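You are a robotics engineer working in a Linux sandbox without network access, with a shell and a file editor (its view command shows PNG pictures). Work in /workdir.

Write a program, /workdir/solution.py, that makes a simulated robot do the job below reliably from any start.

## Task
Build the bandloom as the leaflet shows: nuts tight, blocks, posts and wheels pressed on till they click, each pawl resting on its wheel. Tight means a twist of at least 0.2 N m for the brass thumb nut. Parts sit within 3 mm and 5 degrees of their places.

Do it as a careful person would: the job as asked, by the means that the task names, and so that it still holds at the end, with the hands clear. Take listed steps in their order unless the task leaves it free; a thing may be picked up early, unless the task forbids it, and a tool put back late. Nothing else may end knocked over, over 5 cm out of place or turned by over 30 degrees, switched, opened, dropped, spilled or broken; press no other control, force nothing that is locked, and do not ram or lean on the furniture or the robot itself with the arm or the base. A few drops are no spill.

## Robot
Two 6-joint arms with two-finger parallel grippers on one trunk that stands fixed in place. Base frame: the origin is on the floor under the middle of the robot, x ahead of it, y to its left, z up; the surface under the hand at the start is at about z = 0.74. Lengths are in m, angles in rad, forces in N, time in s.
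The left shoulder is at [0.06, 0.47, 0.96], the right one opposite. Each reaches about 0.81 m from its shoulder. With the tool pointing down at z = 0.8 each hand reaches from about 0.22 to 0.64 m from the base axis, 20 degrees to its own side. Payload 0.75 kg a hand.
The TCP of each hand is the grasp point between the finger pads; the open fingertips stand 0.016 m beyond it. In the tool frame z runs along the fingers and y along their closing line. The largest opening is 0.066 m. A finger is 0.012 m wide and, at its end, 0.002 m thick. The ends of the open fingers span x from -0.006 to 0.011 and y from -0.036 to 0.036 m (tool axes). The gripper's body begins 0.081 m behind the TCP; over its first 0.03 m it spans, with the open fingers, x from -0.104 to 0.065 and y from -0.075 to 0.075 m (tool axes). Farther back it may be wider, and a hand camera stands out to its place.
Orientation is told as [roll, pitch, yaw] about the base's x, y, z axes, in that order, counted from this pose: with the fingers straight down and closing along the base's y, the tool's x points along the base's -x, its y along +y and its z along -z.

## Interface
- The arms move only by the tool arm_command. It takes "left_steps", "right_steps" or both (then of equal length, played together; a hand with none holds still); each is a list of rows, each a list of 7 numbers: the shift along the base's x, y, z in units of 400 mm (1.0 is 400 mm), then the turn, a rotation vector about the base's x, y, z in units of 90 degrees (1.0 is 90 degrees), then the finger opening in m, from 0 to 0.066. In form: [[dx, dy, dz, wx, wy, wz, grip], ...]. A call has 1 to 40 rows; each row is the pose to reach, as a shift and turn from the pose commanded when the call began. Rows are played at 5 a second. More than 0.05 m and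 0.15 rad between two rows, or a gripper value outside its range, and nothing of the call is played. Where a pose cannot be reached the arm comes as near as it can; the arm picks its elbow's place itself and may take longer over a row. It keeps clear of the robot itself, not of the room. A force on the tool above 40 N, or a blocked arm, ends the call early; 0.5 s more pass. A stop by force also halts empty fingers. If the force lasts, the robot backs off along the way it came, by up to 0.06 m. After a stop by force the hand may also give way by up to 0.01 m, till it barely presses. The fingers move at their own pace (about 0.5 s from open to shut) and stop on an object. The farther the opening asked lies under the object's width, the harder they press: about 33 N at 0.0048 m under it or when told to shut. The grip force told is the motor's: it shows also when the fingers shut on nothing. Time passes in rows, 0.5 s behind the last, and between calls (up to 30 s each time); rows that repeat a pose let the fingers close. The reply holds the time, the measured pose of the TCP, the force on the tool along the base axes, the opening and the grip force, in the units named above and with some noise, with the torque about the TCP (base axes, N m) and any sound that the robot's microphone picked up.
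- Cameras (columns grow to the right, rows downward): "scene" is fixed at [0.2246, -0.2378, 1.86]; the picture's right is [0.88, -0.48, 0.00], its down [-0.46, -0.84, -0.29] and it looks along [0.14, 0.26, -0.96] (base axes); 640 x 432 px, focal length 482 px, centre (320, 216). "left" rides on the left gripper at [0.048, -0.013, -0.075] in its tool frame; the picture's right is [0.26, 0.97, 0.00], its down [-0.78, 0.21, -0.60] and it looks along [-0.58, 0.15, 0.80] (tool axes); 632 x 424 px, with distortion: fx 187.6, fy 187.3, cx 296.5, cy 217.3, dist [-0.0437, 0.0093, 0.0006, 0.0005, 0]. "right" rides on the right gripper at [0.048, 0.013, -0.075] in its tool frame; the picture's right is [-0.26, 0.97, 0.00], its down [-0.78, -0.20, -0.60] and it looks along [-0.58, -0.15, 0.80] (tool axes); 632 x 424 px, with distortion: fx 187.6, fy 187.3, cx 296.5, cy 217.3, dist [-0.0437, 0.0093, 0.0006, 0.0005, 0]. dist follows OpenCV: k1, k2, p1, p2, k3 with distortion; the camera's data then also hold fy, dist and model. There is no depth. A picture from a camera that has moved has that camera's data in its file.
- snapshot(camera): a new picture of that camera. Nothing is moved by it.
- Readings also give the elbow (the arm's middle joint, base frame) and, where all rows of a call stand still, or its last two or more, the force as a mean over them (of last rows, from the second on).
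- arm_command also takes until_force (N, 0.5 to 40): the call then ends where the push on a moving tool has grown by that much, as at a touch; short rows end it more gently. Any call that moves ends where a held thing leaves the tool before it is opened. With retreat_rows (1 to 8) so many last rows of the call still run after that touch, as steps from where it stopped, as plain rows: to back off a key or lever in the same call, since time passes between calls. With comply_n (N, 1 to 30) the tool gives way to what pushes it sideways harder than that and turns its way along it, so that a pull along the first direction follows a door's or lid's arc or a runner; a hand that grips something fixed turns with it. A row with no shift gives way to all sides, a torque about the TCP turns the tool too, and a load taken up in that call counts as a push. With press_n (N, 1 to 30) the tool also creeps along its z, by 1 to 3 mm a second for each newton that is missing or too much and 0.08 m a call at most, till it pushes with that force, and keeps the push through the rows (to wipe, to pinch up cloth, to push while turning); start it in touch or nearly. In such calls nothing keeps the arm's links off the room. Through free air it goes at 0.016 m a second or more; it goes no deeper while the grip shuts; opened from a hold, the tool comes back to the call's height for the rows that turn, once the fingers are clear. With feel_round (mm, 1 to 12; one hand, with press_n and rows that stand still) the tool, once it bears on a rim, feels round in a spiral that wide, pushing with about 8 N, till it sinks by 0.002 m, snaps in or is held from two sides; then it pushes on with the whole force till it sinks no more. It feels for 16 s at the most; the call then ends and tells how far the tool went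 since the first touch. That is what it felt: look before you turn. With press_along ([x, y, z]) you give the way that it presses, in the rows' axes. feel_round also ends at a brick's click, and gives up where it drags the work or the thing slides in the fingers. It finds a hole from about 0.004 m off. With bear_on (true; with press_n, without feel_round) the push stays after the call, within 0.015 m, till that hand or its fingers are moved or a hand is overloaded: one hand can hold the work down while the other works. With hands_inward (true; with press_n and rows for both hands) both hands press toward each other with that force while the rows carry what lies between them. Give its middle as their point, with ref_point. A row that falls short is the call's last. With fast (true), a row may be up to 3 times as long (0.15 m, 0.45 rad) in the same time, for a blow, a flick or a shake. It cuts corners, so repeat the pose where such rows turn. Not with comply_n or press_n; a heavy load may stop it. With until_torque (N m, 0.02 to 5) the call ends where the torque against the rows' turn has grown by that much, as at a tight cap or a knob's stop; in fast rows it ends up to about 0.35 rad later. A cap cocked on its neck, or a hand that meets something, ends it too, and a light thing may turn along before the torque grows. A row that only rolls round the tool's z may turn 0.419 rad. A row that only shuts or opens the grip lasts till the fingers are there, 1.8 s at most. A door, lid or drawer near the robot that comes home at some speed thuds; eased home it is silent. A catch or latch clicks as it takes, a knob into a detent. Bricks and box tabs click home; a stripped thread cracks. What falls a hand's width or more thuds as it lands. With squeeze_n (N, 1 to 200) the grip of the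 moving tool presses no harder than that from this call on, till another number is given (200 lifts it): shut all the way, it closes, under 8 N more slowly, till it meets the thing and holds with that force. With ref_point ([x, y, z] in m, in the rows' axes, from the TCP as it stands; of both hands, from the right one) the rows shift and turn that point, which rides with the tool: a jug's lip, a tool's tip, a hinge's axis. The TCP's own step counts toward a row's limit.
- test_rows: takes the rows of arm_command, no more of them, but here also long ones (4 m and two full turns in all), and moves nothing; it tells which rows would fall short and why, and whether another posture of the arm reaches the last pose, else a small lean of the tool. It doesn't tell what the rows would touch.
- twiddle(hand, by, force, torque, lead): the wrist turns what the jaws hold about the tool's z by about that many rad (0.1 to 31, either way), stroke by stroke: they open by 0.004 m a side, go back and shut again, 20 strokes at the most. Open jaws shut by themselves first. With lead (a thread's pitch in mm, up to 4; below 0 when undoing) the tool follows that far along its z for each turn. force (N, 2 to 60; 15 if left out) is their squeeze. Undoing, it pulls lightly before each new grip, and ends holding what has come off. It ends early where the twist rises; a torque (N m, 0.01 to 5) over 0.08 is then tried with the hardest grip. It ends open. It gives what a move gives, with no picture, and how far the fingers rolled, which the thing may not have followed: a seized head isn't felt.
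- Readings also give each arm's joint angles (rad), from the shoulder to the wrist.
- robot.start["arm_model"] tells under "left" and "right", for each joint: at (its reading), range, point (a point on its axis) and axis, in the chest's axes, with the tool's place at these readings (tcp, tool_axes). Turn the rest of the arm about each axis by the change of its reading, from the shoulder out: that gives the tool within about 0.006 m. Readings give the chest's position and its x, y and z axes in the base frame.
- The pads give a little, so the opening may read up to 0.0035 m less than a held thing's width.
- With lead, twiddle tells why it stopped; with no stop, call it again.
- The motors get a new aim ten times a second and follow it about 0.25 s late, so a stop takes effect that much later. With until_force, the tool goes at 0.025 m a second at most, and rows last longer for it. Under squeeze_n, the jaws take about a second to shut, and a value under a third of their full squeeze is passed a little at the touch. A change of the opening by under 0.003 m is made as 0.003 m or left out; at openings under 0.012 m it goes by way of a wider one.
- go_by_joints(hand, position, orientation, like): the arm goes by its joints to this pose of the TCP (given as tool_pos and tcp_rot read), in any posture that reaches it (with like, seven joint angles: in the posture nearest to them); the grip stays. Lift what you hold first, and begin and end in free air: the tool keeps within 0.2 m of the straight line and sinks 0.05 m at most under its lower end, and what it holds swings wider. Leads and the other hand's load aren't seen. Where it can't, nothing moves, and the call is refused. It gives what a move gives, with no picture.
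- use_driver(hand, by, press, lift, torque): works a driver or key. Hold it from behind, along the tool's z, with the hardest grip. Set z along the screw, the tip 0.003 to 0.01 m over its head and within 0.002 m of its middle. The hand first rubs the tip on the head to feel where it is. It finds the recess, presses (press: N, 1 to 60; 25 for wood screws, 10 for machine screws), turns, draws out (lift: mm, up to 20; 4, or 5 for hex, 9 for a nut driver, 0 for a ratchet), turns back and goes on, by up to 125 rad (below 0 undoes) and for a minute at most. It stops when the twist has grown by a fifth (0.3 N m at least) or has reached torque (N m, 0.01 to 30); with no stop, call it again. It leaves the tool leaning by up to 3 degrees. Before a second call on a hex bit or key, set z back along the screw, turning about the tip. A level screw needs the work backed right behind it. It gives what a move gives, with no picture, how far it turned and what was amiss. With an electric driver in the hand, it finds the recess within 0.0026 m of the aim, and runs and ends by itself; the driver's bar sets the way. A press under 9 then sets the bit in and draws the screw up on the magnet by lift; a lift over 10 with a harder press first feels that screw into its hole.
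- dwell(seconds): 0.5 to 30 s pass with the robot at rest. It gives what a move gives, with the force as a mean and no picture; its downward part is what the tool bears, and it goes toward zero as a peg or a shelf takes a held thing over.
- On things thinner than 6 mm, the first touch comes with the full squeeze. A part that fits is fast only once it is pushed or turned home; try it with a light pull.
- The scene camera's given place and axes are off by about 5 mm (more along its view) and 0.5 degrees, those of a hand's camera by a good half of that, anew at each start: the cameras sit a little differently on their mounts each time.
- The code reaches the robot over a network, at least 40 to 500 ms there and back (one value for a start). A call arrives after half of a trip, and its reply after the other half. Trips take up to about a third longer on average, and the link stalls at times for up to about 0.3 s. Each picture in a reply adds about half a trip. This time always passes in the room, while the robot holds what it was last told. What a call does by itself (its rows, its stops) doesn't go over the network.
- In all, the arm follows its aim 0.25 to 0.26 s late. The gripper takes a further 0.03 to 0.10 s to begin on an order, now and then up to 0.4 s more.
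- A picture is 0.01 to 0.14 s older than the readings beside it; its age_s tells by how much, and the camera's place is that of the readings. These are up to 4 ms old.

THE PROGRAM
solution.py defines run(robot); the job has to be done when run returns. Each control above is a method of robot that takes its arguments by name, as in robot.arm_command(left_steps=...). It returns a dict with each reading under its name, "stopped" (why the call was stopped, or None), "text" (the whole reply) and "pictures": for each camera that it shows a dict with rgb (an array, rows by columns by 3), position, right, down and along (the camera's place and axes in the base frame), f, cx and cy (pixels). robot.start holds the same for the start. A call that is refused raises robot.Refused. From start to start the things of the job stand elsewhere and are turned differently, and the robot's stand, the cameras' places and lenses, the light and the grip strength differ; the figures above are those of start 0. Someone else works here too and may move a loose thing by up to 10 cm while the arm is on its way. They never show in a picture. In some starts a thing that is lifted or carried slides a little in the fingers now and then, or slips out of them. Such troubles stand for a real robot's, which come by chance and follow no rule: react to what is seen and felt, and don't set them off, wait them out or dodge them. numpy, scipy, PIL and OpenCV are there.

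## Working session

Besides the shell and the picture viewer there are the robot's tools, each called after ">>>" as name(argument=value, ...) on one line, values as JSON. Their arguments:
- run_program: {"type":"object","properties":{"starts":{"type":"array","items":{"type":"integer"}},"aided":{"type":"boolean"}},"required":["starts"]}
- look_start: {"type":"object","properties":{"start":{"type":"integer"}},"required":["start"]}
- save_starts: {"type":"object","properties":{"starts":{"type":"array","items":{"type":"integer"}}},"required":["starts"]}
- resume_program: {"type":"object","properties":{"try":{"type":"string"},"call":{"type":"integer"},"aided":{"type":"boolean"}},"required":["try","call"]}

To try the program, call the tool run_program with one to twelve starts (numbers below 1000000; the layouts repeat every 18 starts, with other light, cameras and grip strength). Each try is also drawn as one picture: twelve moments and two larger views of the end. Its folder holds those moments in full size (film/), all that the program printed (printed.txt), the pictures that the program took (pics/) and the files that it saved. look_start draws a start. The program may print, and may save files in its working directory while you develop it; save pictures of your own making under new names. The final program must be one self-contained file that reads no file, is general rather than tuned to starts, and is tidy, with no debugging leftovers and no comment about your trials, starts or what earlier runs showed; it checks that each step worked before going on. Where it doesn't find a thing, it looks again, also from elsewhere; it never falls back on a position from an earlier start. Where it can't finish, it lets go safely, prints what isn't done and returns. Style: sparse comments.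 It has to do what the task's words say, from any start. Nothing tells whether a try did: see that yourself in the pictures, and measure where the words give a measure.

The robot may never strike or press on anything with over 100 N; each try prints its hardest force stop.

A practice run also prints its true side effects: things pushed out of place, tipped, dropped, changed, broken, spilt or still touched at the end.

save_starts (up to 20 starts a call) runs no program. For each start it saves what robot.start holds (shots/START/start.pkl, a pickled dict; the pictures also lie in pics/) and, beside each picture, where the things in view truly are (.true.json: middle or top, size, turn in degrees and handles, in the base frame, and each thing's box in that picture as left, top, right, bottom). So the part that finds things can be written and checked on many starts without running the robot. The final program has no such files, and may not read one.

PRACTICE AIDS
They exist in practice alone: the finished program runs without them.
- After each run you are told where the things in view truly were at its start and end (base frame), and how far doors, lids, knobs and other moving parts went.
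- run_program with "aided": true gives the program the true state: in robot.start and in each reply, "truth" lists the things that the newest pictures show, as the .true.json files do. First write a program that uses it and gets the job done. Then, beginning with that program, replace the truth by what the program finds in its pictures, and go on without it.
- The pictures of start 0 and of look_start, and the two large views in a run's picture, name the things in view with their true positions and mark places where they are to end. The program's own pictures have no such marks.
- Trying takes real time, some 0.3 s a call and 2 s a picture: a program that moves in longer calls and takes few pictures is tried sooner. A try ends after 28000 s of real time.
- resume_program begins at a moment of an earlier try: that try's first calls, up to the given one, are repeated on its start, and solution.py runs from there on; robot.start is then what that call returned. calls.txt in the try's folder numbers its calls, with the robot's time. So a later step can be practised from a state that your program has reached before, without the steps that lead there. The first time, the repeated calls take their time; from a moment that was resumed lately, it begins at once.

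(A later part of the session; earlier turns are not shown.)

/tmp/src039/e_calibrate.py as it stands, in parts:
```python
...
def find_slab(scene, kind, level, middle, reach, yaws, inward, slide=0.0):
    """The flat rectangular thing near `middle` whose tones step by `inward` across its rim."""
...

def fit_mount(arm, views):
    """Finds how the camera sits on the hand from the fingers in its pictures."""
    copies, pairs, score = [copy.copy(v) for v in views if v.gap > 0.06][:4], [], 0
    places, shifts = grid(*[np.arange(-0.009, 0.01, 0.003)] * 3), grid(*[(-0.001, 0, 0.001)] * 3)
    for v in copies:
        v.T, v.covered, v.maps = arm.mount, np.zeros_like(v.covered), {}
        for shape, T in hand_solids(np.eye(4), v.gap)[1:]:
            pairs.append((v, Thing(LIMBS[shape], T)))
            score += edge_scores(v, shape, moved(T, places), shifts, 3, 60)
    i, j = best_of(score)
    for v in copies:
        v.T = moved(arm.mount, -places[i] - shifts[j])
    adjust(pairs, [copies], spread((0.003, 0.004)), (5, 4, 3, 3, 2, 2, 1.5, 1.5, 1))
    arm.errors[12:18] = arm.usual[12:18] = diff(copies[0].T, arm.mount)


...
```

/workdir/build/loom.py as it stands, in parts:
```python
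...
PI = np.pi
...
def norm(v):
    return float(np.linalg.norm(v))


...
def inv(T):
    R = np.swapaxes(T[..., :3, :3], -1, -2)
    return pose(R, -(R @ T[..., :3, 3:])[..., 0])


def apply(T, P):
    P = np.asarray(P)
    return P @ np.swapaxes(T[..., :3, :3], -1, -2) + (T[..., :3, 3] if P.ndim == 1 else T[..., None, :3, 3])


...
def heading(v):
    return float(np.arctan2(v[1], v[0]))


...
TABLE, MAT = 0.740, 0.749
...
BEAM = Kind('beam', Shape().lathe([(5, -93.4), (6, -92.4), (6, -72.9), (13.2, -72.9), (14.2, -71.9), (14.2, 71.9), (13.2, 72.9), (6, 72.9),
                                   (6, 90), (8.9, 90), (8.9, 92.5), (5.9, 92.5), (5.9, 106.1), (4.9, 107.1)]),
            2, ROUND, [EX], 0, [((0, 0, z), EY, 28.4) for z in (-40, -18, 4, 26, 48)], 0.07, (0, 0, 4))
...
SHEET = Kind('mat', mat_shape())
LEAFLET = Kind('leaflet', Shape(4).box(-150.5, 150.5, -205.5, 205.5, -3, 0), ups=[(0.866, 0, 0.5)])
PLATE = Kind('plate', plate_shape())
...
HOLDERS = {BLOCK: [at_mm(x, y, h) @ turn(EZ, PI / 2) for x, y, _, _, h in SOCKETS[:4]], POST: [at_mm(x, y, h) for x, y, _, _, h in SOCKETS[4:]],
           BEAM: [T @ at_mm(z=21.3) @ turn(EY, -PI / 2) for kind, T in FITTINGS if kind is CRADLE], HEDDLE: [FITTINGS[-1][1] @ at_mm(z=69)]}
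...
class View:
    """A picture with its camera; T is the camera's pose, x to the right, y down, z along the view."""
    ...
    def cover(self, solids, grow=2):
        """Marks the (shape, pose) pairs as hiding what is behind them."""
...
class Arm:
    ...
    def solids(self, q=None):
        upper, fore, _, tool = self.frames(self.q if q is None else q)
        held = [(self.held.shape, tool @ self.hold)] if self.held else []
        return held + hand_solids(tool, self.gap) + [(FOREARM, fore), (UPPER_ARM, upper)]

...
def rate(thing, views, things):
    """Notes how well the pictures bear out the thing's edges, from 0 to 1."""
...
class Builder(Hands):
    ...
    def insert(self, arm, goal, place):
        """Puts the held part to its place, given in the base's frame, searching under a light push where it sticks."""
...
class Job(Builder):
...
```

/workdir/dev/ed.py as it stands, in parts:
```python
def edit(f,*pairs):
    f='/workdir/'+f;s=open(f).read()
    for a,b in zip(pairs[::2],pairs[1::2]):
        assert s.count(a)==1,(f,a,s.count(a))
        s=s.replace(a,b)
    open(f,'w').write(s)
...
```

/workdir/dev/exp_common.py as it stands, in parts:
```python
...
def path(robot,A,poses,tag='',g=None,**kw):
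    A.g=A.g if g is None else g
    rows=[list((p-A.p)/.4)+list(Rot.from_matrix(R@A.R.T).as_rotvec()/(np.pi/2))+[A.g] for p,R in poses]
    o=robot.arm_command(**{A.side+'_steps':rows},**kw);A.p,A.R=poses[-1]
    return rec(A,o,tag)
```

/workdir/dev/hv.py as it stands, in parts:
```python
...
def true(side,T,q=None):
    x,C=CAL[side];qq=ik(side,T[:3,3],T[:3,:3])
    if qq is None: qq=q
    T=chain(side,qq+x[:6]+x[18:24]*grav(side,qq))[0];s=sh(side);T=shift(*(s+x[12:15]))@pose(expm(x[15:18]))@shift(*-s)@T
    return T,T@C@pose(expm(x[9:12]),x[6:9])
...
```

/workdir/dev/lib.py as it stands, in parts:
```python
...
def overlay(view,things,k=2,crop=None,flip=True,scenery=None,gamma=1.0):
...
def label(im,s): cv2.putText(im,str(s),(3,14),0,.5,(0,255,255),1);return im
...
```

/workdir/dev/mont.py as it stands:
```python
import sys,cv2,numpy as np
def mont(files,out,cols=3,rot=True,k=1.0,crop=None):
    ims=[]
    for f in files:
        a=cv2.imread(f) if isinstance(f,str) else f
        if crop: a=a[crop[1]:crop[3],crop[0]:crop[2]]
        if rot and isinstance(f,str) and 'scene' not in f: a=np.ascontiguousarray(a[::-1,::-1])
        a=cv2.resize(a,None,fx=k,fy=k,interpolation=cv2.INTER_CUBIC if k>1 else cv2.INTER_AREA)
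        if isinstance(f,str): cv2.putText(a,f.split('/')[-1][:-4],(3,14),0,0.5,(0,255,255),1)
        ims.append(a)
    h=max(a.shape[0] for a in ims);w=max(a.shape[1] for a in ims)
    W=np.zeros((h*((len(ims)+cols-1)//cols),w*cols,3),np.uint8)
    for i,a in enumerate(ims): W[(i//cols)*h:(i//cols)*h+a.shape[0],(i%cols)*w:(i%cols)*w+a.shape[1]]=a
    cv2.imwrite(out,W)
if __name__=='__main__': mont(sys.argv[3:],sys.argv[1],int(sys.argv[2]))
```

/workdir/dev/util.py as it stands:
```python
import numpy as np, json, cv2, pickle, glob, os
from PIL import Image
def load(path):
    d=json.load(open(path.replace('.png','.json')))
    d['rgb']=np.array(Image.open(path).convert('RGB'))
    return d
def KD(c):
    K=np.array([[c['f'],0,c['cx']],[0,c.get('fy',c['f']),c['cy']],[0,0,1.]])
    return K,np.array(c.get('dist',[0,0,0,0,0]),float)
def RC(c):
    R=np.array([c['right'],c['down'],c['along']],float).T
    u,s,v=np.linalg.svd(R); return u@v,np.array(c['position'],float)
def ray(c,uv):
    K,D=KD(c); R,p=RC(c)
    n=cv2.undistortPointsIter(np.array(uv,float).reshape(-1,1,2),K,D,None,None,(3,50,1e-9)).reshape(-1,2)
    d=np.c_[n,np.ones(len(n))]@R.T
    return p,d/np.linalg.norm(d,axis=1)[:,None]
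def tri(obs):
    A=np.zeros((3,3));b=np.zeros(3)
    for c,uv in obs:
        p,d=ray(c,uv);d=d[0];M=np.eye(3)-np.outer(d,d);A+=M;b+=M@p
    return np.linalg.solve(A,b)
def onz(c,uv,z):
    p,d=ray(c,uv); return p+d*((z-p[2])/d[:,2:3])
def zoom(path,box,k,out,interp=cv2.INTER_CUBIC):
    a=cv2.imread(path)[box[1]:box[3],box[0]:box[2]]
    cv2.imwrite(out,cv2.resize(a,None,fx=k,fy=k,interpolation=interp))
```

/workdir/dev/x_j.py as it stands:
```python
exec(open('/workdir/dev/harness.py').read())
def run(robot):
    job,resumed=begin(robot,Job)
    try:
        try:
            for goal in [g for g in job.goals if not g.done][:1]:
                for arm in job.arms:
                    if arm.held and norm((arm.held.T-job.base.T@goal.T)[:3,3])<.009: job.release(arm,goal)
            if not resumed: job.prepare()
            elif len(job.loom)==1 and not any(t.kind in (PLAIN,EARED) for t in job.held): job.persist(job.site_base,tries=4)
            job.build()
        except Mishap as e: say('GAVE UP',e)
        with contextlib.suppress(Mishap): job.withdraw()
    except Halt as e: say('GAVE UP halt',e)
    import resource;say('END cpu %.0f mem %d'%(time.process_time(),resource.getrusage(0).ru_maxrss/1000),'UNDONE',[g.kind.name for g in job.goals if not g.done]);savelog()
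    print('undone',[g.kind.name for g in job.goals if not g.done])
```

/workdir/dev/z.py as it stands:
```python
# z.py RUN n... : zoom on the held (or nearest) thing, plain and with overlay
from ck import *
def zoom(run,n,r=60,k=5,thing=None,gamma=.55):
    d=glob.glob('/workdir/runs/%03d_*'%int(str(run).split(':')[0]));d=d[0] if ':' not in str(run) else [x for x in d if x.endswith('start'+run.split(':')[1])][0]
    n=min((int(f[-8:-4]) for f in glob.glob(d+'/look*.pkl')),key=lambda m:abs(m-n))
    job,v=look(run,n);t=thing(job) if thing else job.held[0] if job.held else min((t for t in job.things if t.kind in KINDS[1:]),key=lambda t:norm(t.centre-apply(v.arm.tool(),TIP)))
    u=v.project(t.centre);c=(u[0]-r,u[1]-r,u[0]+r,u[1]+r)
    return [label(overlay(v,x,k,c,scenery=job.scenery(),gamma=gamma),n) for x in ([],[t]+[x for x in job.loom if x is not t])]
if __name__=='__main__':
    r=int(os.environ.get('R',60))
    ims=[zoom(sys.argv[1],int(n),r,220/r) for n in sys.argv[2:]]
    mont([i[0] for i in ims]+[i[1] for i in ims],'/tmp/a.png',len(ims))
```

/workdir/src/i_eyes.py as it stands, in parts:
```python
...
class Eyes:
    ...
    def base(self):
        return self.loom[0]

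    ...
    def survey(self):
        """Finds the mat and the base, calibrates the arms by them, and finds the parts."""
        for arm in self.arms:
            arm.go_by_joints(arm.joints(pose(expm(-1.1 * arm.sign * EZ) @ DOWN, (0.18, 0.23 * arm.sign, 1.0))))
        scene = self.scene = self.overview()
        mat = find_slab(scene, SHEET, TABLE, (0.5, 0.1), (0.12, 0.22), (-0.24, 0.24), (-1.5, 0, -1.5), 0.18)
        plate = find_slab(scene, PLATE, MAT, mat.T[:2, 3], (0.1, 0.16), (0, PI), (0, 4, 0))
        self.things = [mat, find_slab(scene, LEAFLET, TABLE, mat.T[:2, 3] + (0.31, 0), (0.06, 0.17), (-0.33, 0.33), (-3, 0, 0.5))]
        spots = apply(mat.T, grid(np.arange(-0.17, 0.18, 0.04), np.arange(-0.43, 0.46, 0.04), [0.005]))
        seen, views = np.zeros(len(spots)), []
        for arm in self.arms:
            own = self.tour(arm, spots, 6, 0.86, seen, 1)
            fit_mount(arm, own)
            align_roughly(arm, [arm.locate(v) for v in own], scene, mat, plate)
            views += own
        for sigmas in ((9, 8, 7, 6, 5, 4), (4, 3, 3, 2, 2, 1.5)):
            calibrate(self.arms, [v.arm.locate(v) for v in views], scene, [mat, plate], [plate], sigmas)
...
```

```bash
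cd /workdir && cat dev/seg.sh dev/ck.py dev/zz.py dev/sv.py; ls runs/040_start33 | grep -v look | head -30; tail -5 runs/040_start33/trace.txt; tail -5 runs/040_start33/calls.txt; ls shots | wc -l
```

```text
#!/bin/bash
# seg.sh RUN START a b [width]
awk -v a=$3 -v b=$4 '{n=substr($1,2)+0; if(substr($1,1,1)=="[" && n>=a && n<=b) print}' /workdir/runs/$(printf %03d $1)_start$2/trace.txt | grep -v "  loom [0-9]\|== checkpoint" | sed -e 's/array(//g; s/np.float64//g; s/  */ /g' | cut -c1-${5:-120}
from lib import *
import loom,io,glob,os
exec(open('/workdir/dev/harness.py').read().replace("open('trace.txt','a')","sys.stdout"),loom.__dict__)
from loom import *
def look(run,n):
    d=glob.glob('/workdir/runs/%03d_*'%int(str(run).split(':')[0]));d=d[0] if ':' not in str(run) else [x for x in d if x.endswith('start'+run.split(':')[1])][0]
    return loom.undump('%s/look%04d.pkl'%(d,n))
mm=loom.mm
# zz.py RUN:start:n ... : zoom around the tool tip, plain and overlaid
from z import *
r=int(os.environ.get('R',70));ims=[]
for a in sys.argv[1:]:
    run,s,n=a.split(':');ims.append(zoom(run+':'+s,int(n),r,int(os.environ.get('W',300))/2/r,gamma=.75))
mont([i[0] for i in ims]+[i[1] for i in ims],'/tmp/a.png',len(ims))
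# sv.py RUN:start ... : survey scene overlay and the calibration
from ck import *
ims=[]
for a in sys.argv[1:]:
    run,s=a.split(':');d=glob.glob('/workdir/runs/%03d_start%s'%(int(run),s))[0]
    job,views=loom.undump(d+'/survey.pkl')
    print(s,'mat',job.things[0].T[:3,3],'%.1f'%np.degrees(heading(job.things[0].T[:3,0])),'base',job.base.T[:3,3],'%.1f'%np.degrees(heading(job.base.T[:3,0])))
    for arm in job.arms: print('   ',mm(arm.errors[:18]/SPREAD[:18]/1e3))
    print('    fits',' '.join('%.0f'%(100*rate(job.things[0],[v],job.things)) for v in views),'|',' '.join('%.0f'%(100*rate(job.base,[v],job.things)) for v in views))
    ims.append(label(overlay(job.scene,job.things,1.2,gamma=.9),s))
mont(ims,'/tmp/a.png',2)
calls.txt
film
film.png
log.pkl
pics
printed.txt
review.pkl
solution.py
survey.pkl
trace.txt
[1584]   sight 7 0.66
[1584]   placed 0.5 -0.9 0.5 11.4 -16.7 0.0 bobbin
[1584]   sight 7 0.59
[1584]   placed -1.1 -0.7 3.0 -0.3 -44.2 -10.0 heddle
[1584] END cpu 180 mem 279 UNDONE []
1580 3467.8 s snapshot
1581 3473.4 s arm_command
1582 3476.8 s arm_command
1583 3477.0 s snapshot
1584 3480.5 s arm_command
18
```

>>> save_starts(starts=[1000,1001,1002,1003,1004,1005,1006,1007,1008,1009,1010,1011,1012,1013,1014,1015,1016,1017,1018,1019])

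```text
shots/1000: start.pkl, pics/000_scene.true.json, pics/000_right.true.json, pics/000_left.true.json
shots/1001: start.pkl, pics/000_scene.true.json, pics/000_right.true.json, pics/000_left.true.json
shots/1002: start.pkl, pics/000_scene.true.json, pics/000_right.true.json, pics/000_left.true.json
shots/1003: start.pkl, pics/000_scene.true.json, pics/000_right.true.json, pics/000_left.true.json
shots/1004: start.pkl, pics/000_scene.true.json, pics/000_right.true.json, pics/000_left.true.json
shots/1005: start.pkl, pics/000_scene.true.json, pics/000_right.true.json, pics/000_left.true.json
shots/1006: start.pkl, pics/000_scene.true.json, pics/000_right.true.json, pics/000_left.true.json
shots/1007: start.pkl, pics/000_scene.true.json, pics/000_right.true.json, pics/000_left.true.json
shots/1008: start.pkl, pics/000_scene.true.json, pics/000_right.true.json, pics/000_left.true.json
shots/1009: start.pkl, pics/000_scene.true.json, pics/000_right.true.json, pics/000_left.true.json
shots/1010: start.pkl, pics/000_scene.true.json, pics/000_right.true.json, pics/000_left.true.json
shots/1011: start.pkl, pics/000_scene.true.json, pics/000_right.true.json, pics/000_left.true.json
shots/1012: start.pkl, pics/000_scene.true.json, pics/000_right.true.json, pics/000_left.true.json
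shots/1013: start.pkl, pics/000_scene.true.json, pics/000_right.true.json, pics/000_left.true.json
shots/1014: start.pkl, pics/000_scene.true.json, pics/000_right.true.json, pics/000_left.true.json
shots/1015: start.pkl, pics/000_scene.true.json, pics/000_right.true.json, pics/000_left.true.json
shots/1016: start.pkl, pics/000_scene.true.json, pics/000_right.true.json, pics/000_left.true.json
shots/1017: start.pkl, pics/000_scene.true.json, pics/000_right.true.json, pics/000_left.true.json
shots/1018: start.pkl, pics/000_scene.true.json, pics/000_right.true.json, pics/000_left.true.json
shots/1019: start.pkl, pics/000_scene.true.json, pics/000_right.true.json, pics/000_left.true.json
```

>>> save_starts(starts=[1020,1021,1022,1023,1024,1025,1026,1027,1028,1029,1030,1031,1032,1033,1034,1035,1036,1037,1038,1039])

```text
shots/1020: start.pkl, pics/000_scene.true.json, pics/000_right.true.json, pics/000_left.true.json
shots/1021: start.pkl, pics/000_scene.true.json, pics/000_right.true.json, pics/000_left.true.json
shots/1022: start.pkl, pics/000_scene.true.json, pics/000_right.true.json, pics/000_left.true.json
shots/1023: start.pkl, pics/000_scene.true.json, pics/000_right.true.json, pics/000_left.true.json
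shots/1024: start.pkl, pics/000_scene.true.json, pics/000_right.true.json, pics/000_left.true.json
shots/1025: start.pkl, pics/000_scene.true.json, pics/000_right.true.json, pics/000_left.true.json
shots/1026: start.pkl, pics/000_scene.true.json, pics/000_right.true.json, pics/000_left.true.json
shots/1027: start.pkl, pics/000_scene.true.json, pics/000_right.true.json, pics/000_left.true.json
shots/1028: start.pkl, pics/000_scene.true.json, pics/000_right.true.json, pics/000_left.true.json
shots/1029: start.pkl, pics/000_scene.true.json, pics/000_right.true.json, pics/000_left.true.json
shots/1030: start.pkl, pics/000_scene.true.json, pics/000_right.true.json, pics/000_left.true.json
shots/1031: start.pkl, pics/000_scene.true.json, pics/000_right.true.json, pics/000_left.true.json
shots/1032: start.pkl, pics/000_scene.true.json, pics/000_right.true.json, pics/000_left.true.json
shots/1033: start.pkl, pics/000_scene.true.json, pics/000_right.true.json, pics/000_left.true.json
shots/1034: start.pkl, pics/000_scene.true.json, pics/000_right.true.json, pics/000_left.true.json
shots/1035: start.pkl, pics/000_scene.true.json, pics/000_right.true.json, pics/000_left.true.json
shots/1036: start.pkl, pics/000_scene.true.json, pics/000_right.true.json, pics/000_left.true.json
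shots/1037: start.pkl, pics/000_scene.true.json, pics/000_right.true.json, pics/000_left.true.json
shots/1038: start.pkl, pics/000_scene.true.json, pics/000_right.true.json, pics/000_left.true.json
shots/1039: start.pkl, pics/000_scene.true.json, pics/000_right.true.json, pics/000_left.true.json
```

```bash
cd /workdir && cat dev/lib.py dev/z.py; ls runs/*/survey.pkl | wc -l; ls shots/0 shots/0/pics
```

```text
import sys,glob,json
sys.path.insert(0,'/workdir/build')
from loom import *
from util import load
from mont import mont
def overlay(view,things,k=2,crop=None,flip=True,scenery=None,gamma=1.0):
    im=view.rgb[...,::-1]
    if gamma!=1: im=(255*(im/255.)**gamma).astype(np.uint8)
    im=cv2.resize(np.ascontiguousarray(im),None,fx=k,fy=k,interpolation=cv2.INTER_CUBIC)
    for t in things:
        e=Edges(view,t.shape,t.T,in_front(view,t,things if scenery is None else scenery),not getattr(t,'in_hand',False))
        if not len(e): continue
        P,uv,n,G=e.place(t.T)
        for (u,v),o in zip((uv+.5)*k-.5,e.outline): cv2.circle(im,(int(u*16),int(v*16)),10,(0,255,0) if o else (255,200,0),-1,cv2.LINE_AA,4)
    if crop is not None:
        x0,y0,x1,y1=[int(c*k) for c in crop];m=max(0,-x0,-y0,x1-im.shape[1],y1-im.shape[0])
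        im=cv2.copyMakeBorder(im,m,m,m,m,0)[y0+m:y1+m,x0+m:x1+m]
    return np.ascontiguousarray(im[::-1,::-1]) if flip else np.ascontiguousarray(im)
def topdown(view,z,x0,x1,y0,y1,s=4000):
    xs=x1-(np.arange(int((x1-x0)*s))+.5)/s;ys=y1-(np.arange(int((y1-y0)*s))+.5)/s
    X,Y=np.meshgrid(xs,ys,indexing='ij');uv=view.project(np.stack([X,Y,np.full_like(X,z)],-1)).astype(np.float32)
    return cv2.remap(np.ascontiguousarray(view.rgb[...,::-1]),uv,None,cv2.INTER_CUBIC)
def label(im,s): cv2.putText(im,str(s),(3,14),0,.5,(0,255,255),1);return im
def truth(n): return json.load(open('/workdir/shots/%d/pics/000_scene.true.json'%(n%18)))['things']
# z.py RUN n... : zoom on the held (or nearest) thing, plain and with overlay
from ck import *
def zoom(run,n,r=60,k=5,thing=None,gamma=.55):
    d=glob.glob('/workdir/runs/%03d_*'%int(str(run).split(':')[0]));d=d[0] if ':' not in str(run) else [x for x in d if x.endswith('start'+run.split(':')[1])][0]
    n=min((int(f[-8:-4]) for f in glob.glob(d+'/look*.pkl')),key=lambda m:abs(m-n))
    job,v=look(run,n);t=thing(job) if thing else job.held[0] if job.held else min((t for t in job.things if t.kind in KINDS[1:]),key=lambda t:norm(t.centre-apply(v.arm.tool(),TIP)))
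    u=v.project(t.centre);c=(u[0]-r,u[1]-r,u[0]+r,u[1]+r)
    return [label(overlay(v,x,k,c,scenery=job.scenery(),gamma=gamma),n) for x in ([],[t]+[x for x in job.loom if x is not t])]
if __name__=='__main__':
    r=int(os.environ.get('R',60))
    ims=[zoom(sys.argv[1],int(n),r,220/r) for n in sys.argv[2:]]
    mont([i[0] for i in ims]+[i[1] for i in ims],'/tmp/a.png',len(ims))
19
shots/0:
pics
start.pkl

shots/0/pics:
000_left.json
000_left.png
000_left.true.json
000_right.json
000_right.png
000_right.true.json
000_scene.json
000_scene.png
000_scene.true.json
```

```bash
cd /workdir && cp -r src /tmp/src040 && cat dev/util.py dev/mont.py dev/ed.py && python - <<'E'
import json
t=json.load(open('shots/1000/pics/000_scene.true.json'))
print([ (x.get('name'),x.get('middle') or x.get('top'),x.get('turn')) for x in t['things']])
print(t.keys()); print(t['things'][0])
E
```

```text
import numpy as np, json, cv2, pickle, glob, os
from PIL import Image
def load(path):
    d=json.load(open(path.replace('.png','.json')))
    d['rgb']=np.array(Image.open(path).convert('RGB'))
    return d
def KD(c):
    K=np.array([[c['f'],0,c['cx']],[0,c.get('fy',c['f']),c['cy']],[0,0,1.]])
    return K,np.array(c.get('dist',[0,0,0,0,0]),float)
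def RC(c):
    R=np.array([c['right'],c['down'],c['along']],float).T
    u,s,v=np.linalg.svd(R); return u@v,np.array(c['position'],float)
def ray(c,uv):
    K,D=KD(c); R,p=RC(c)
    n=cv2.undistortPointsIter(np.array(uv,float).reshape(-1,1,2),K,D,None,None,(3,50,1e-9)).reshape(-1,2)
    d=np.c_[n,np.ones(len(n))]@R.T
    return p,d/np.linalg.norm(d,axis=1)[:,None]
def tri(obs):
    A=np.zeros((3,3));b=np.zeros(3)
    for c,uv in obs:
        p,d=ray(c,uv);d=d[0];M=np.eye(3)-np.outer(d,d);A+=M;b+=M@p
    return np.linalg.solve(A,b)
def onz(c,uv,z):
    p,d=ray(c,uv); return p+d*((z-p[2])/d[:,2:3])
def zoom(path,box,k,out,interp=cv2.INTER_CUBIC):
    a=cv2.imread(path)[box[1]:box[3],box[0]:box[2]]
    cv2.imwrite(out,cv2.resize(a,None,fx=k,fy=k,interpolation=interp))
import sys,cv2,numpy as np
def mont(files,out,cols=3,rot=True,k=1.0,crop=None):
    ims=[]
    for f in files:
        a=cv2.imread(f) if isinstance(f,str) else f
        if crop: a=a[crop[1]:crop[3],crop[0]:crop[2]]
        if rot and isinstance(f,str) and 'scene' not in f: a=np.ascontiguousarray(a[::-1,::-1])
        a=cv2.resize(a,None,fx=k,fy=k,interpolation=cv2.INTER_CUBIC if k>1 else cv2.INTER_AREA)
        if isinstance(f,str): cv2.putText(a,f.split('/')[-1][:-4],(3,14),0,0.5,(0,255,255),1)
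        ims.append(a)
    h=max(a.shape[0] for a in ims);w=max(a.shape[1] for a in ims)
    W=np.zeros((h*((len(ims)+cols-1)//cols),w*cols,3),np.uint8)
    for i,a in enumerate(ims): W[(i//cols)*h:(i//cols)*h+a.shape[0],(i%cols)*w:(i%cols)*w+a.shape[1]]=a
    cv2.imwrite(out,W)
if __name__=='__main__': mont(sys.argv[3:],sys.argv[1],int(sys.argv[2]))
def edit(f,*pairs):
    f='/workdir/'+f;s=open(f).read()
    for a,b in zip(pairs[::2],pairs[1::2]):
        assert s.count(a)==1,(f,a,s.count(a))
        s=s.replace(a,b)
    open(f,'w').write(s)
def span(f,a,b,new):
    f='/workdir/'+f;s=open(f).read();assert s.count(a)==1,(f,a,s.count(a))
    i=s.index(a);j=s.index(b,i+1) if b else len(s)
    open(f,'w').write(s[:i]+new+s[j:])
[('band loom base', None, None), ('eared loom side', None, None), ('plain loom side', None, None), ('notched brace', None, None), ('round warp beam', None, None), ('notched brace', None, None), ('round warp beam', None, None), ('orange pawl', None, None), ('orange pawl', None, None), ('white rigid heddle', None, None), ('yellow weft bobbin', None, None), ('brass thumb nut', None, None), ('brass thumb nut', None, None), ('black ratchet wheel', None, None), ('black ratchet wheel', None, None), ('bearing block', None, None)]
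dict_keys(['time_s', 'things'])
{'name': 'band loom base', 'centre': [0.525, 0.2, 0.779], 'size': [0.304, 0.231, 0.061], 'yaw': -90.0, 'tilt': 0, 'foot_top_z': [0.749, 0.81], 'box': [165, 130, 283, 282]}
```

```bash
cd /workdir/dev && cat > t_slab.py <<'E'
from lib import *
import pickle,time
class R:
    def __init__(s,st): s.start=st
def scene_of(n):
    st=pickle.load(open('/workdir/shots/%d/start.pkl'%n,'rb'));job=Job(R(st))
    v=View(st['pictures']['scene']);v.cover([s for a in job.arms for s in a.solids()])
    return job,v,json.load(open('/workdir/shots/%d/pics/000_scene.true.json'%n))['things']
if __name__=='__main__':
    ims=[]
    for n in [int(a) for a in sys.argv[1:]] or sorted(int(os.path.basename(d)) for d in glob.glob('/workdir/shots/*')):
        job,v,tr=scene_of(n);t0=time.time()
        mat,plate,leaf=find_layout(v)
        beams=[np.array(t['centre']) for t in tr if 'beam' in t['name']];base=[t for t in tr if 'base' in t['name']][0]
        off=min((apply(mat.T@T,BEAM.shape.middle)-b for T in HOLDERS[BEAM] for b in beams),key=norm)
        print(n,n%18,'mat',mat.T[:2,3],'%.1f'%np.degrees(heading(mat.T[:3,0])),'beam off',(off*1e3).round(),'base off',((plate.T[:3,3]-base['centre'])*1e3).round()[:2],'%.1f'%((np.degrees(heading(plate.T[:3,0]))-base['yaw']+90)%180-90),'leaf',apply(inv(mat.T),leaf.T[:3,3])[:2],'%.1f'%np.degrees(heading(leaf.T[:3,1])),'fit %.2f'%rate(mat,[v],[plate]),'%.1fs'%(time.time()-t0),'BAD'*(norm(off)>.02))
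        ims.append(label(overlay(v,[mat,plate,leaf],1,gamma=.9),n))
    mont(ims[:6],'/tmp/a.png',3)
E
cd /workdir && python - <<'E'
import sys;sys.path.insert(0,'dev')
from ed import *
edit('src/e_calibrate.py','''def fit_mount(arm, views):''','''def find_layout(scene):
    """The mat, the base's plate and the leaflet."""
    mat = find_slab(scene, SHEET, TABLE, (0.5, 0.1), (0.12, 0.22), (-0.24, 0.24), (-1.5, 0, -1.5), 0.18)
    return (mat, find_slab(scene, PLATE, MAT, mat.T[:2, 3], (0.1, 0.16), (0, PI), (0, 4, 0)),
            find_slab(scene, LEAFLET, TABLE, mat.T[:2, 3] + (0.31, 0), (0.06, 0.17), (-0.33, 0.33), (-3, 0, 0.5)))


def fit_mount(arm, views):''')
edit('src/i_eyes.py','''        mat = find_slab(scene, SHEET, TABLE, (0.5, 0.1), (0.12, 0.22), (-0.24, 0.24), (-1.5, 0, -1.5), 0.18)
        plate = find_slab(scene, PLATE, MAT, mat.T[:2, 3], (0.1, 0.16), (0, PI), (0, 4, 0))
        self.things = [mat, find_slab(scene, LEAFLET, TABLE, mat.T[:2, 3] + (0.31, 0), (0.06, 0.17), (-0.33, 0.33), (-3, 0, 0.5))]
''','''        mat, plate, leaflet = find_layout(scene)
        self.things = [mat, leaflet]
''')
E
python build.py dev/x_j.py && cd dev && python t_slab.py 2>&1 | cut -c1-170
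```

```text
0 0 mat [0.4933 0.1008] -0.2 beam off [-1. 16. -1.] base off [-0. 10.] 0.2 leaf [ 0.2947 -0.0545] 87.8 fit 0.67 0.5s 
1 1 mat [0.4846 0.1885] -0.3 beam off [-6. -5. -1.] base off [-4. -3.] -0.3 leaf [ 0.3325 -0.0593] 97.5 fit 0.72 0.5s 
2 2 mat [0.5375 0.1418] -0.2 beam off [-3. -1. -1.] base off [-2.  1.] -0.2 leaf [0.317  0.0854] 97.3 fit 0.75 0.5s 
3 3 mat [0.4895 0.1842] -0.3 beam off [-1. -9. -1.] base off [-1. -8.] -0.3 leaf [ 0.2974 -0.0781] 82.7 fit 0.70 0.5s 
4 4 mat [0.4964 0.1491] -0.3 beam off [ 5.  6. -1.] base off [8. 8.] -0.6 leaf [0.2872 0.0203] 90.0 fit 0.73 0.5s 
5 5 mat [0.496  0.0719] 0.3 beam off [  7. -20.  -1.] base off [  4. -17.] 0.5 leaf [0.3239 0.1163] 78.9 fit 0.72 0.5s BAD
6 6 mat [0.4932 0.2   ] 0.0 beam off [ 1.  9. -1.] base off [ 3. 10.] -0.0 leaf [ 0.3072 -0.0736] 88.9 fit 0.77 0.5s 
7 7 mat [0.495 0.203] -0.4 beam off [ 4. 10. -1.] base off [6. 9.] -0.4 leaf [ 0.3046 -0.0101] 81.3 fit 0.69 0.5s 
8 8 mat [0.4893 0.1875] -0.1 beam off [-1. -5. -1.] base off [ 2. -4.] 0.4 leaf [ 0.3384 -0.0022] 92.8 fit 0.75 0.5s 
9 9 mat [0.4893 0.2929] -0.1 beam off [-1. 88. -1.] base off [38. 36.] 89.5 leaf [ 0.3251 -0.0926] 100.9 fit 0.58 0.5s BAD
10 10 mat [0.4997 0.1891] 0.0 beam off [10. -4. -1.] base off [ 9. -1.] -0.1 leaf [0.3303 0.0331] 95.6 fit 0.75 0.4s 
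11 11 mat [0.4996 0.2432] 0.1 beam off [10. 89. -1.] base off [10. -4.] 0.0 leaf [ 0.3247 -0.0696] 75.8 fit 0.62 0.4s BAD
12 12 mat [0.4871 0.1903] 0.1 beam off [-4. 11. -1.] base off [-4. 10.] 0.1 leaf [ 0.3019 -0.0289] 96.5 fit 0.72 0.5s 
13 13 mat [0.5076 0.2031] 0.1 beam off [18. 11. -1.] base off [17. 10.] 0.0 leaf [0.3053 0.1066] 98.6 fit 0.74 0.5s BAD
14 14 mat [0.4853 0.1081] -0.1 beam off [-5. 15. -1.] base off [-7. 10.] -0.1 leaf [ 0.314  -0.0564] 83.9 fit 0.69 0.5s 
15 15 mat [0.481  0.1949] 0.4 beam off [-7.  3. -1.] base off [-9.  4.] 0.8 leaf [ 0.3044 -0.102 ] 98.3 fit 0.68 0.5s 
16 16 mat [0.4916 0.173 ] -0.1 beam off [  1. -20.  -1.] base off [  9. -18.] 0.5 leaf [0.3092 0.0091] 93.2 fit 0.68 0.5s 
17 17 mat [0.4916 0.1856] 0.3 beam off [ 3. -7. -1.] base off [ 2. -2.] -0.2 leaf [ 0.3273 -0.0215] 89.5 fit 0.72 0.5s 
1000 10 mat [0.4911 0.1881] -0.1 beam off [ 1. -5. -1.] base off [12. -0.] 1.6 leaf [0.3324 0.0337] 95.1 fit 0.71 0.5s 
1001 11 mat [0.51   0.2487] -0.3 beam off [19. 94. -1.] base off [21. -3.] -0.0 leaf [ 0.3158 -0.0782] 81.6 fit 0.63 0.5s BAD
1002 12 mat [0.4798 0.3377] -0.3 beam off [-13.  96.  -1.] base off [-3. -2.] 1.8 leaf [ 0.2874 -0.0855] 96.9 fit 0.59 0.5s BAD
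1003 13 mat [0.4821 0.187 ] -0.3 beam off [-9. -6. -1.] base off [ 2. -6.] -0.6 leaf [0.3065 0.0988] 98.1 fit 0.68 0.5s 
1004 14 mat [0.4861 0.0901] 0.3 beam off [-3. -2. -1.] base off [-5. -3.] 0.2 leaf [ 0.3165 -0.0515] 84.6 fit 0.67 0.4s 
1005 15 mat [0.5002 0.2016] 0.1 beam off [11.  9. -1.] base off [11. 10.] 0.1 leaf [ 0.3065 -0.0958] 98.1 fit 0.73 0.4s 
1006 16 mat [0.4951 0.0171] 0.0 beam off [   5. -114.   -1.] base off [ 43. -48.] 89.9 leaf [0.3073 0.1694] 94.0 fit 0.56 0.4s BAD
1007 17 mat [0.5046 0.1952] -0.2 beam off [14.  2. -1.] base off [15.  3.] -0.1 leaf [ 0.3229 -0.021 ] 89.2 fit 0.68 0.4s 
1008 0 mat [0.4907 0.2237] -0.3 beam off [-5. 77. -1.] base off [  7. -23.] -1.2 leaf [ 0.3021 -0.1485] 87.3 fit 0.66 0.4s BAD
1009 1 mat [0.4929 0.0891] -0.7 beam off [  1. -42.  -1.] base off [11. 17.] -2.9 leaf [0.3331 0.0679] 96.6 fit 0.59 0.4s BAD
1010 2 mat [0.5434 0.1452] 0.2 beam off [ 4.  3. -1.] base off [3. 4.] 0.1 leaf [0.3158 0.088 ] 97.6 fit 0.72 0.4s 
1011 3 mat [0.4772 0.2169] 0.1 beam off [-12.  24.  -1.] base off [-11.  12.] -0.0 leaf [ 0.2901 -0.089 ] 82.9 fit 0.57 0.4s BAD
1012 4 mat [0.4745 0.1436] -0.3 beam off [-16.   1.  -1.] base off [-12.   1.] -0.5 leaf [0.2863 0.0168] 89.8 fit 0.68 0.4s 
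1013 5 mat [0.5016 0.1029] 0.6 beam off [14. 11. -1.] base off [10.  7.] 0.7 leaf [0.3253 0.1086] 78.6 fit 0.72 0.5s 
1014 6 mat [0.4814 0.1792] 0.5 beam off [ -8. -11.  -1.] base off [  3. -11.] 1.2 leaf [ 0.3032 -0.0736] 89.5 fit 0.71 0.4s 
1015 7 mat [0.4799 0.1956] 0.1 beam off [-9.  3. -1.] base off [-9.  5.] -0.0 leaf [ 0.307  -0.0073] 81.7 fit 0.74 0.4s 
1016 8 mat [0.4697 0.1961] -0.3 beam off [-21.   3.  -1.] base off [-155. -113.] -0.2 leaf [ 0.3357 -0.0049] 92.5 fit 0.58 0.4s BAD
1017 9 mat [0.4915 0.1443] 0.3 beam off [ 3.  2. -1.] base off [4. 5.] -0.5 leaf [0.3281 0.065 ] 101.1 fit 0.71 0.4s 
1018 10 mat [0.497  0.1793] 0.5 beam off [  9. -13.  -1.] base off [ 7. -9.] 0.4 leaf [0.3292 0.0333] 96.3 fit 0.75 0.4s 
1019 11 mat [0.5024 0.0847] 0.5 beam off [14. -8. -1.] base off [25. -4.] 0.6 leaf [0.3259 0.0878] 76.0 fit 0.75 0.4s 
1020 12 mat [0.4856 0.1746] -0.2 beam off [-7. -5. -1.] base off [ 2. -4.] 1.8 leaf [ 0.3017 -0.0231] 96.8 fit 0.70 0.4s 
1021 13 mat [0.4764 0.1908] 0.6 beam off [-11.  -1.  -1.] base off [-43.  35.] 89.8 leaf [0.3059 0.1015] 99.0 fit 0.68 0.4s 
1022 14 mat [0.4963 0.0934] -0.4 beam off [ 5.  0. -1.] base off [6. 1.] -0.4 leaf [ 0.3234 -0.0491] 83.2 fit 0.74 0.4s 
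1023 15 mat [0.4904 0.3504] 0.1 beam off [ 1. 96. -1.] base off [-24.  40.] -90.0 leaf [ 0.2937 -0.1593] 98.3 fit 0.67 0.4s BAD
1024 16 mat [0.4871 0.1882] -0.0 beam off [-3. -5. -1.] base off [-104.  -79.] 89.6 leaf [0.3111 0.0089] 92.9 fit 0.73 0.5s 
1025 17 mat [0.4976 0.1991] -0.2 beam off [ 7.  6. -1.] base off [8. 8.] -0.6 leaf [ 0.3265 -0.0127] 88.6 fit 0.75 0.4s 
1026 0 mat [0.4906 0.0793] -0.1 beam off [-3. -6. -1.] base off [-3. -3.] -0.4 leaf [ 0.3038 -0.0375] 87.7 fit 0.71 0.4s 
1027 1 mat [0.4764 0.3497] -0.3 beam off [-15.  95.  -1.] base off [-14.   6.] 0.3 leaf [ 0.3167 -0.1061] 96.9 fit 0.55 0.4s BAD
1028 2 mat [0.5367 0.1404] 0.2 beam off [-2. -2. -1.] base off [-3.  0.] 0.3 leaf [0.3174 0.0886] 97.7 fit 0.71 0.5s 
1029 3 mat [0.4942 0.1945] 0.3 beam off [ 5.  2. -1.] base off [5. 5.] 0.3 leaf [ 0.2997 -0.0752] 83.3 fit 0.74 0.4s 
1030 4 mat [0.4981 0.1398] 0.3 beam off [ 9. -3. -1.] base off [12. -5.] -0.5 leaf [0.2852 0.0107] 90.0 fit 0.68 0.4s 
1031 5 mat [0.4891 0.0821] -0.9 beam off [ -4. -12.  -1.] base off [-0. -3.] -0.9 leaf [0.3225 0.1207] 77.7 fit 0.69 0.4s 
1032 6 mat [0.4776 0.1899] 0.9 beam off [-10.   0.  -1.] base off [-10.  -1.] 0.0 leaf [ 0.3008 -0.0756] 90.1 fit 0.61 0.4s 
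1033 7 mat [0.4875 0.2005] -0.4 beam off [-4.  7. -1.] base off [-2.  2.] -0.7 leaf [ 0.3005 -0.0151] 82.2 fit 0.64 0.4s 
1034 8 mat [0.4811 0.1943] -0.1 beam off [-9.  2. -1.] base off [-5.  5.] -0.5 leaf [0.3343 0.0028] 92.7 fit 0.63 0.4s 
1035 9 mat [0.4824 0.1521] 0.2 beam off [-6. 10. -1.] base off [-5.  7.] -0.9 leaf [0.3251 0.056 ] 100.7 fit 0.65 0.5s 
1036 10 mat [0.4951 0.1867] 0.5 beam off [ 7. -5. -1.] base off [13. -3.] 2.5 leaf [0.3281 0.0258] 96.1 fit 0.71 0.4s 
1037 11 mat [0.4897 0.0611] 0.2 beam off [ 0. 31. -1.] base off [  0. -36.] 0.0 leaf [0.329  0.0873] 75.4 fit 0.66 0.5s BAD
1038 12 mat [0.4967 0.177 ] 0.7 beam off [ 7. -2. -1.] base off [ 5. -0.] 0.8 leaf [ 0.3045 -0.0236] 97.5 fit 0.76 0.5s 
1039 13 mat [0.4837 0.1816] -0.2 beam off [ -7. -11.  -1.] base off [ -7. -10.] -0.6 leaf [0.305  0.1106] 98.5 fit 0.69 0.5s 
```

```bash
cd /workdir/dev && python t_slab.py 1001 1006 1016 1023 1024 1037 >/dev/null; python -c "
import cv2;a=cv2.imread('/tmp/a.png');cv2.imwrite('/tmp/a.png',a[::-1,::-1])"
```

```text
(no output)
```

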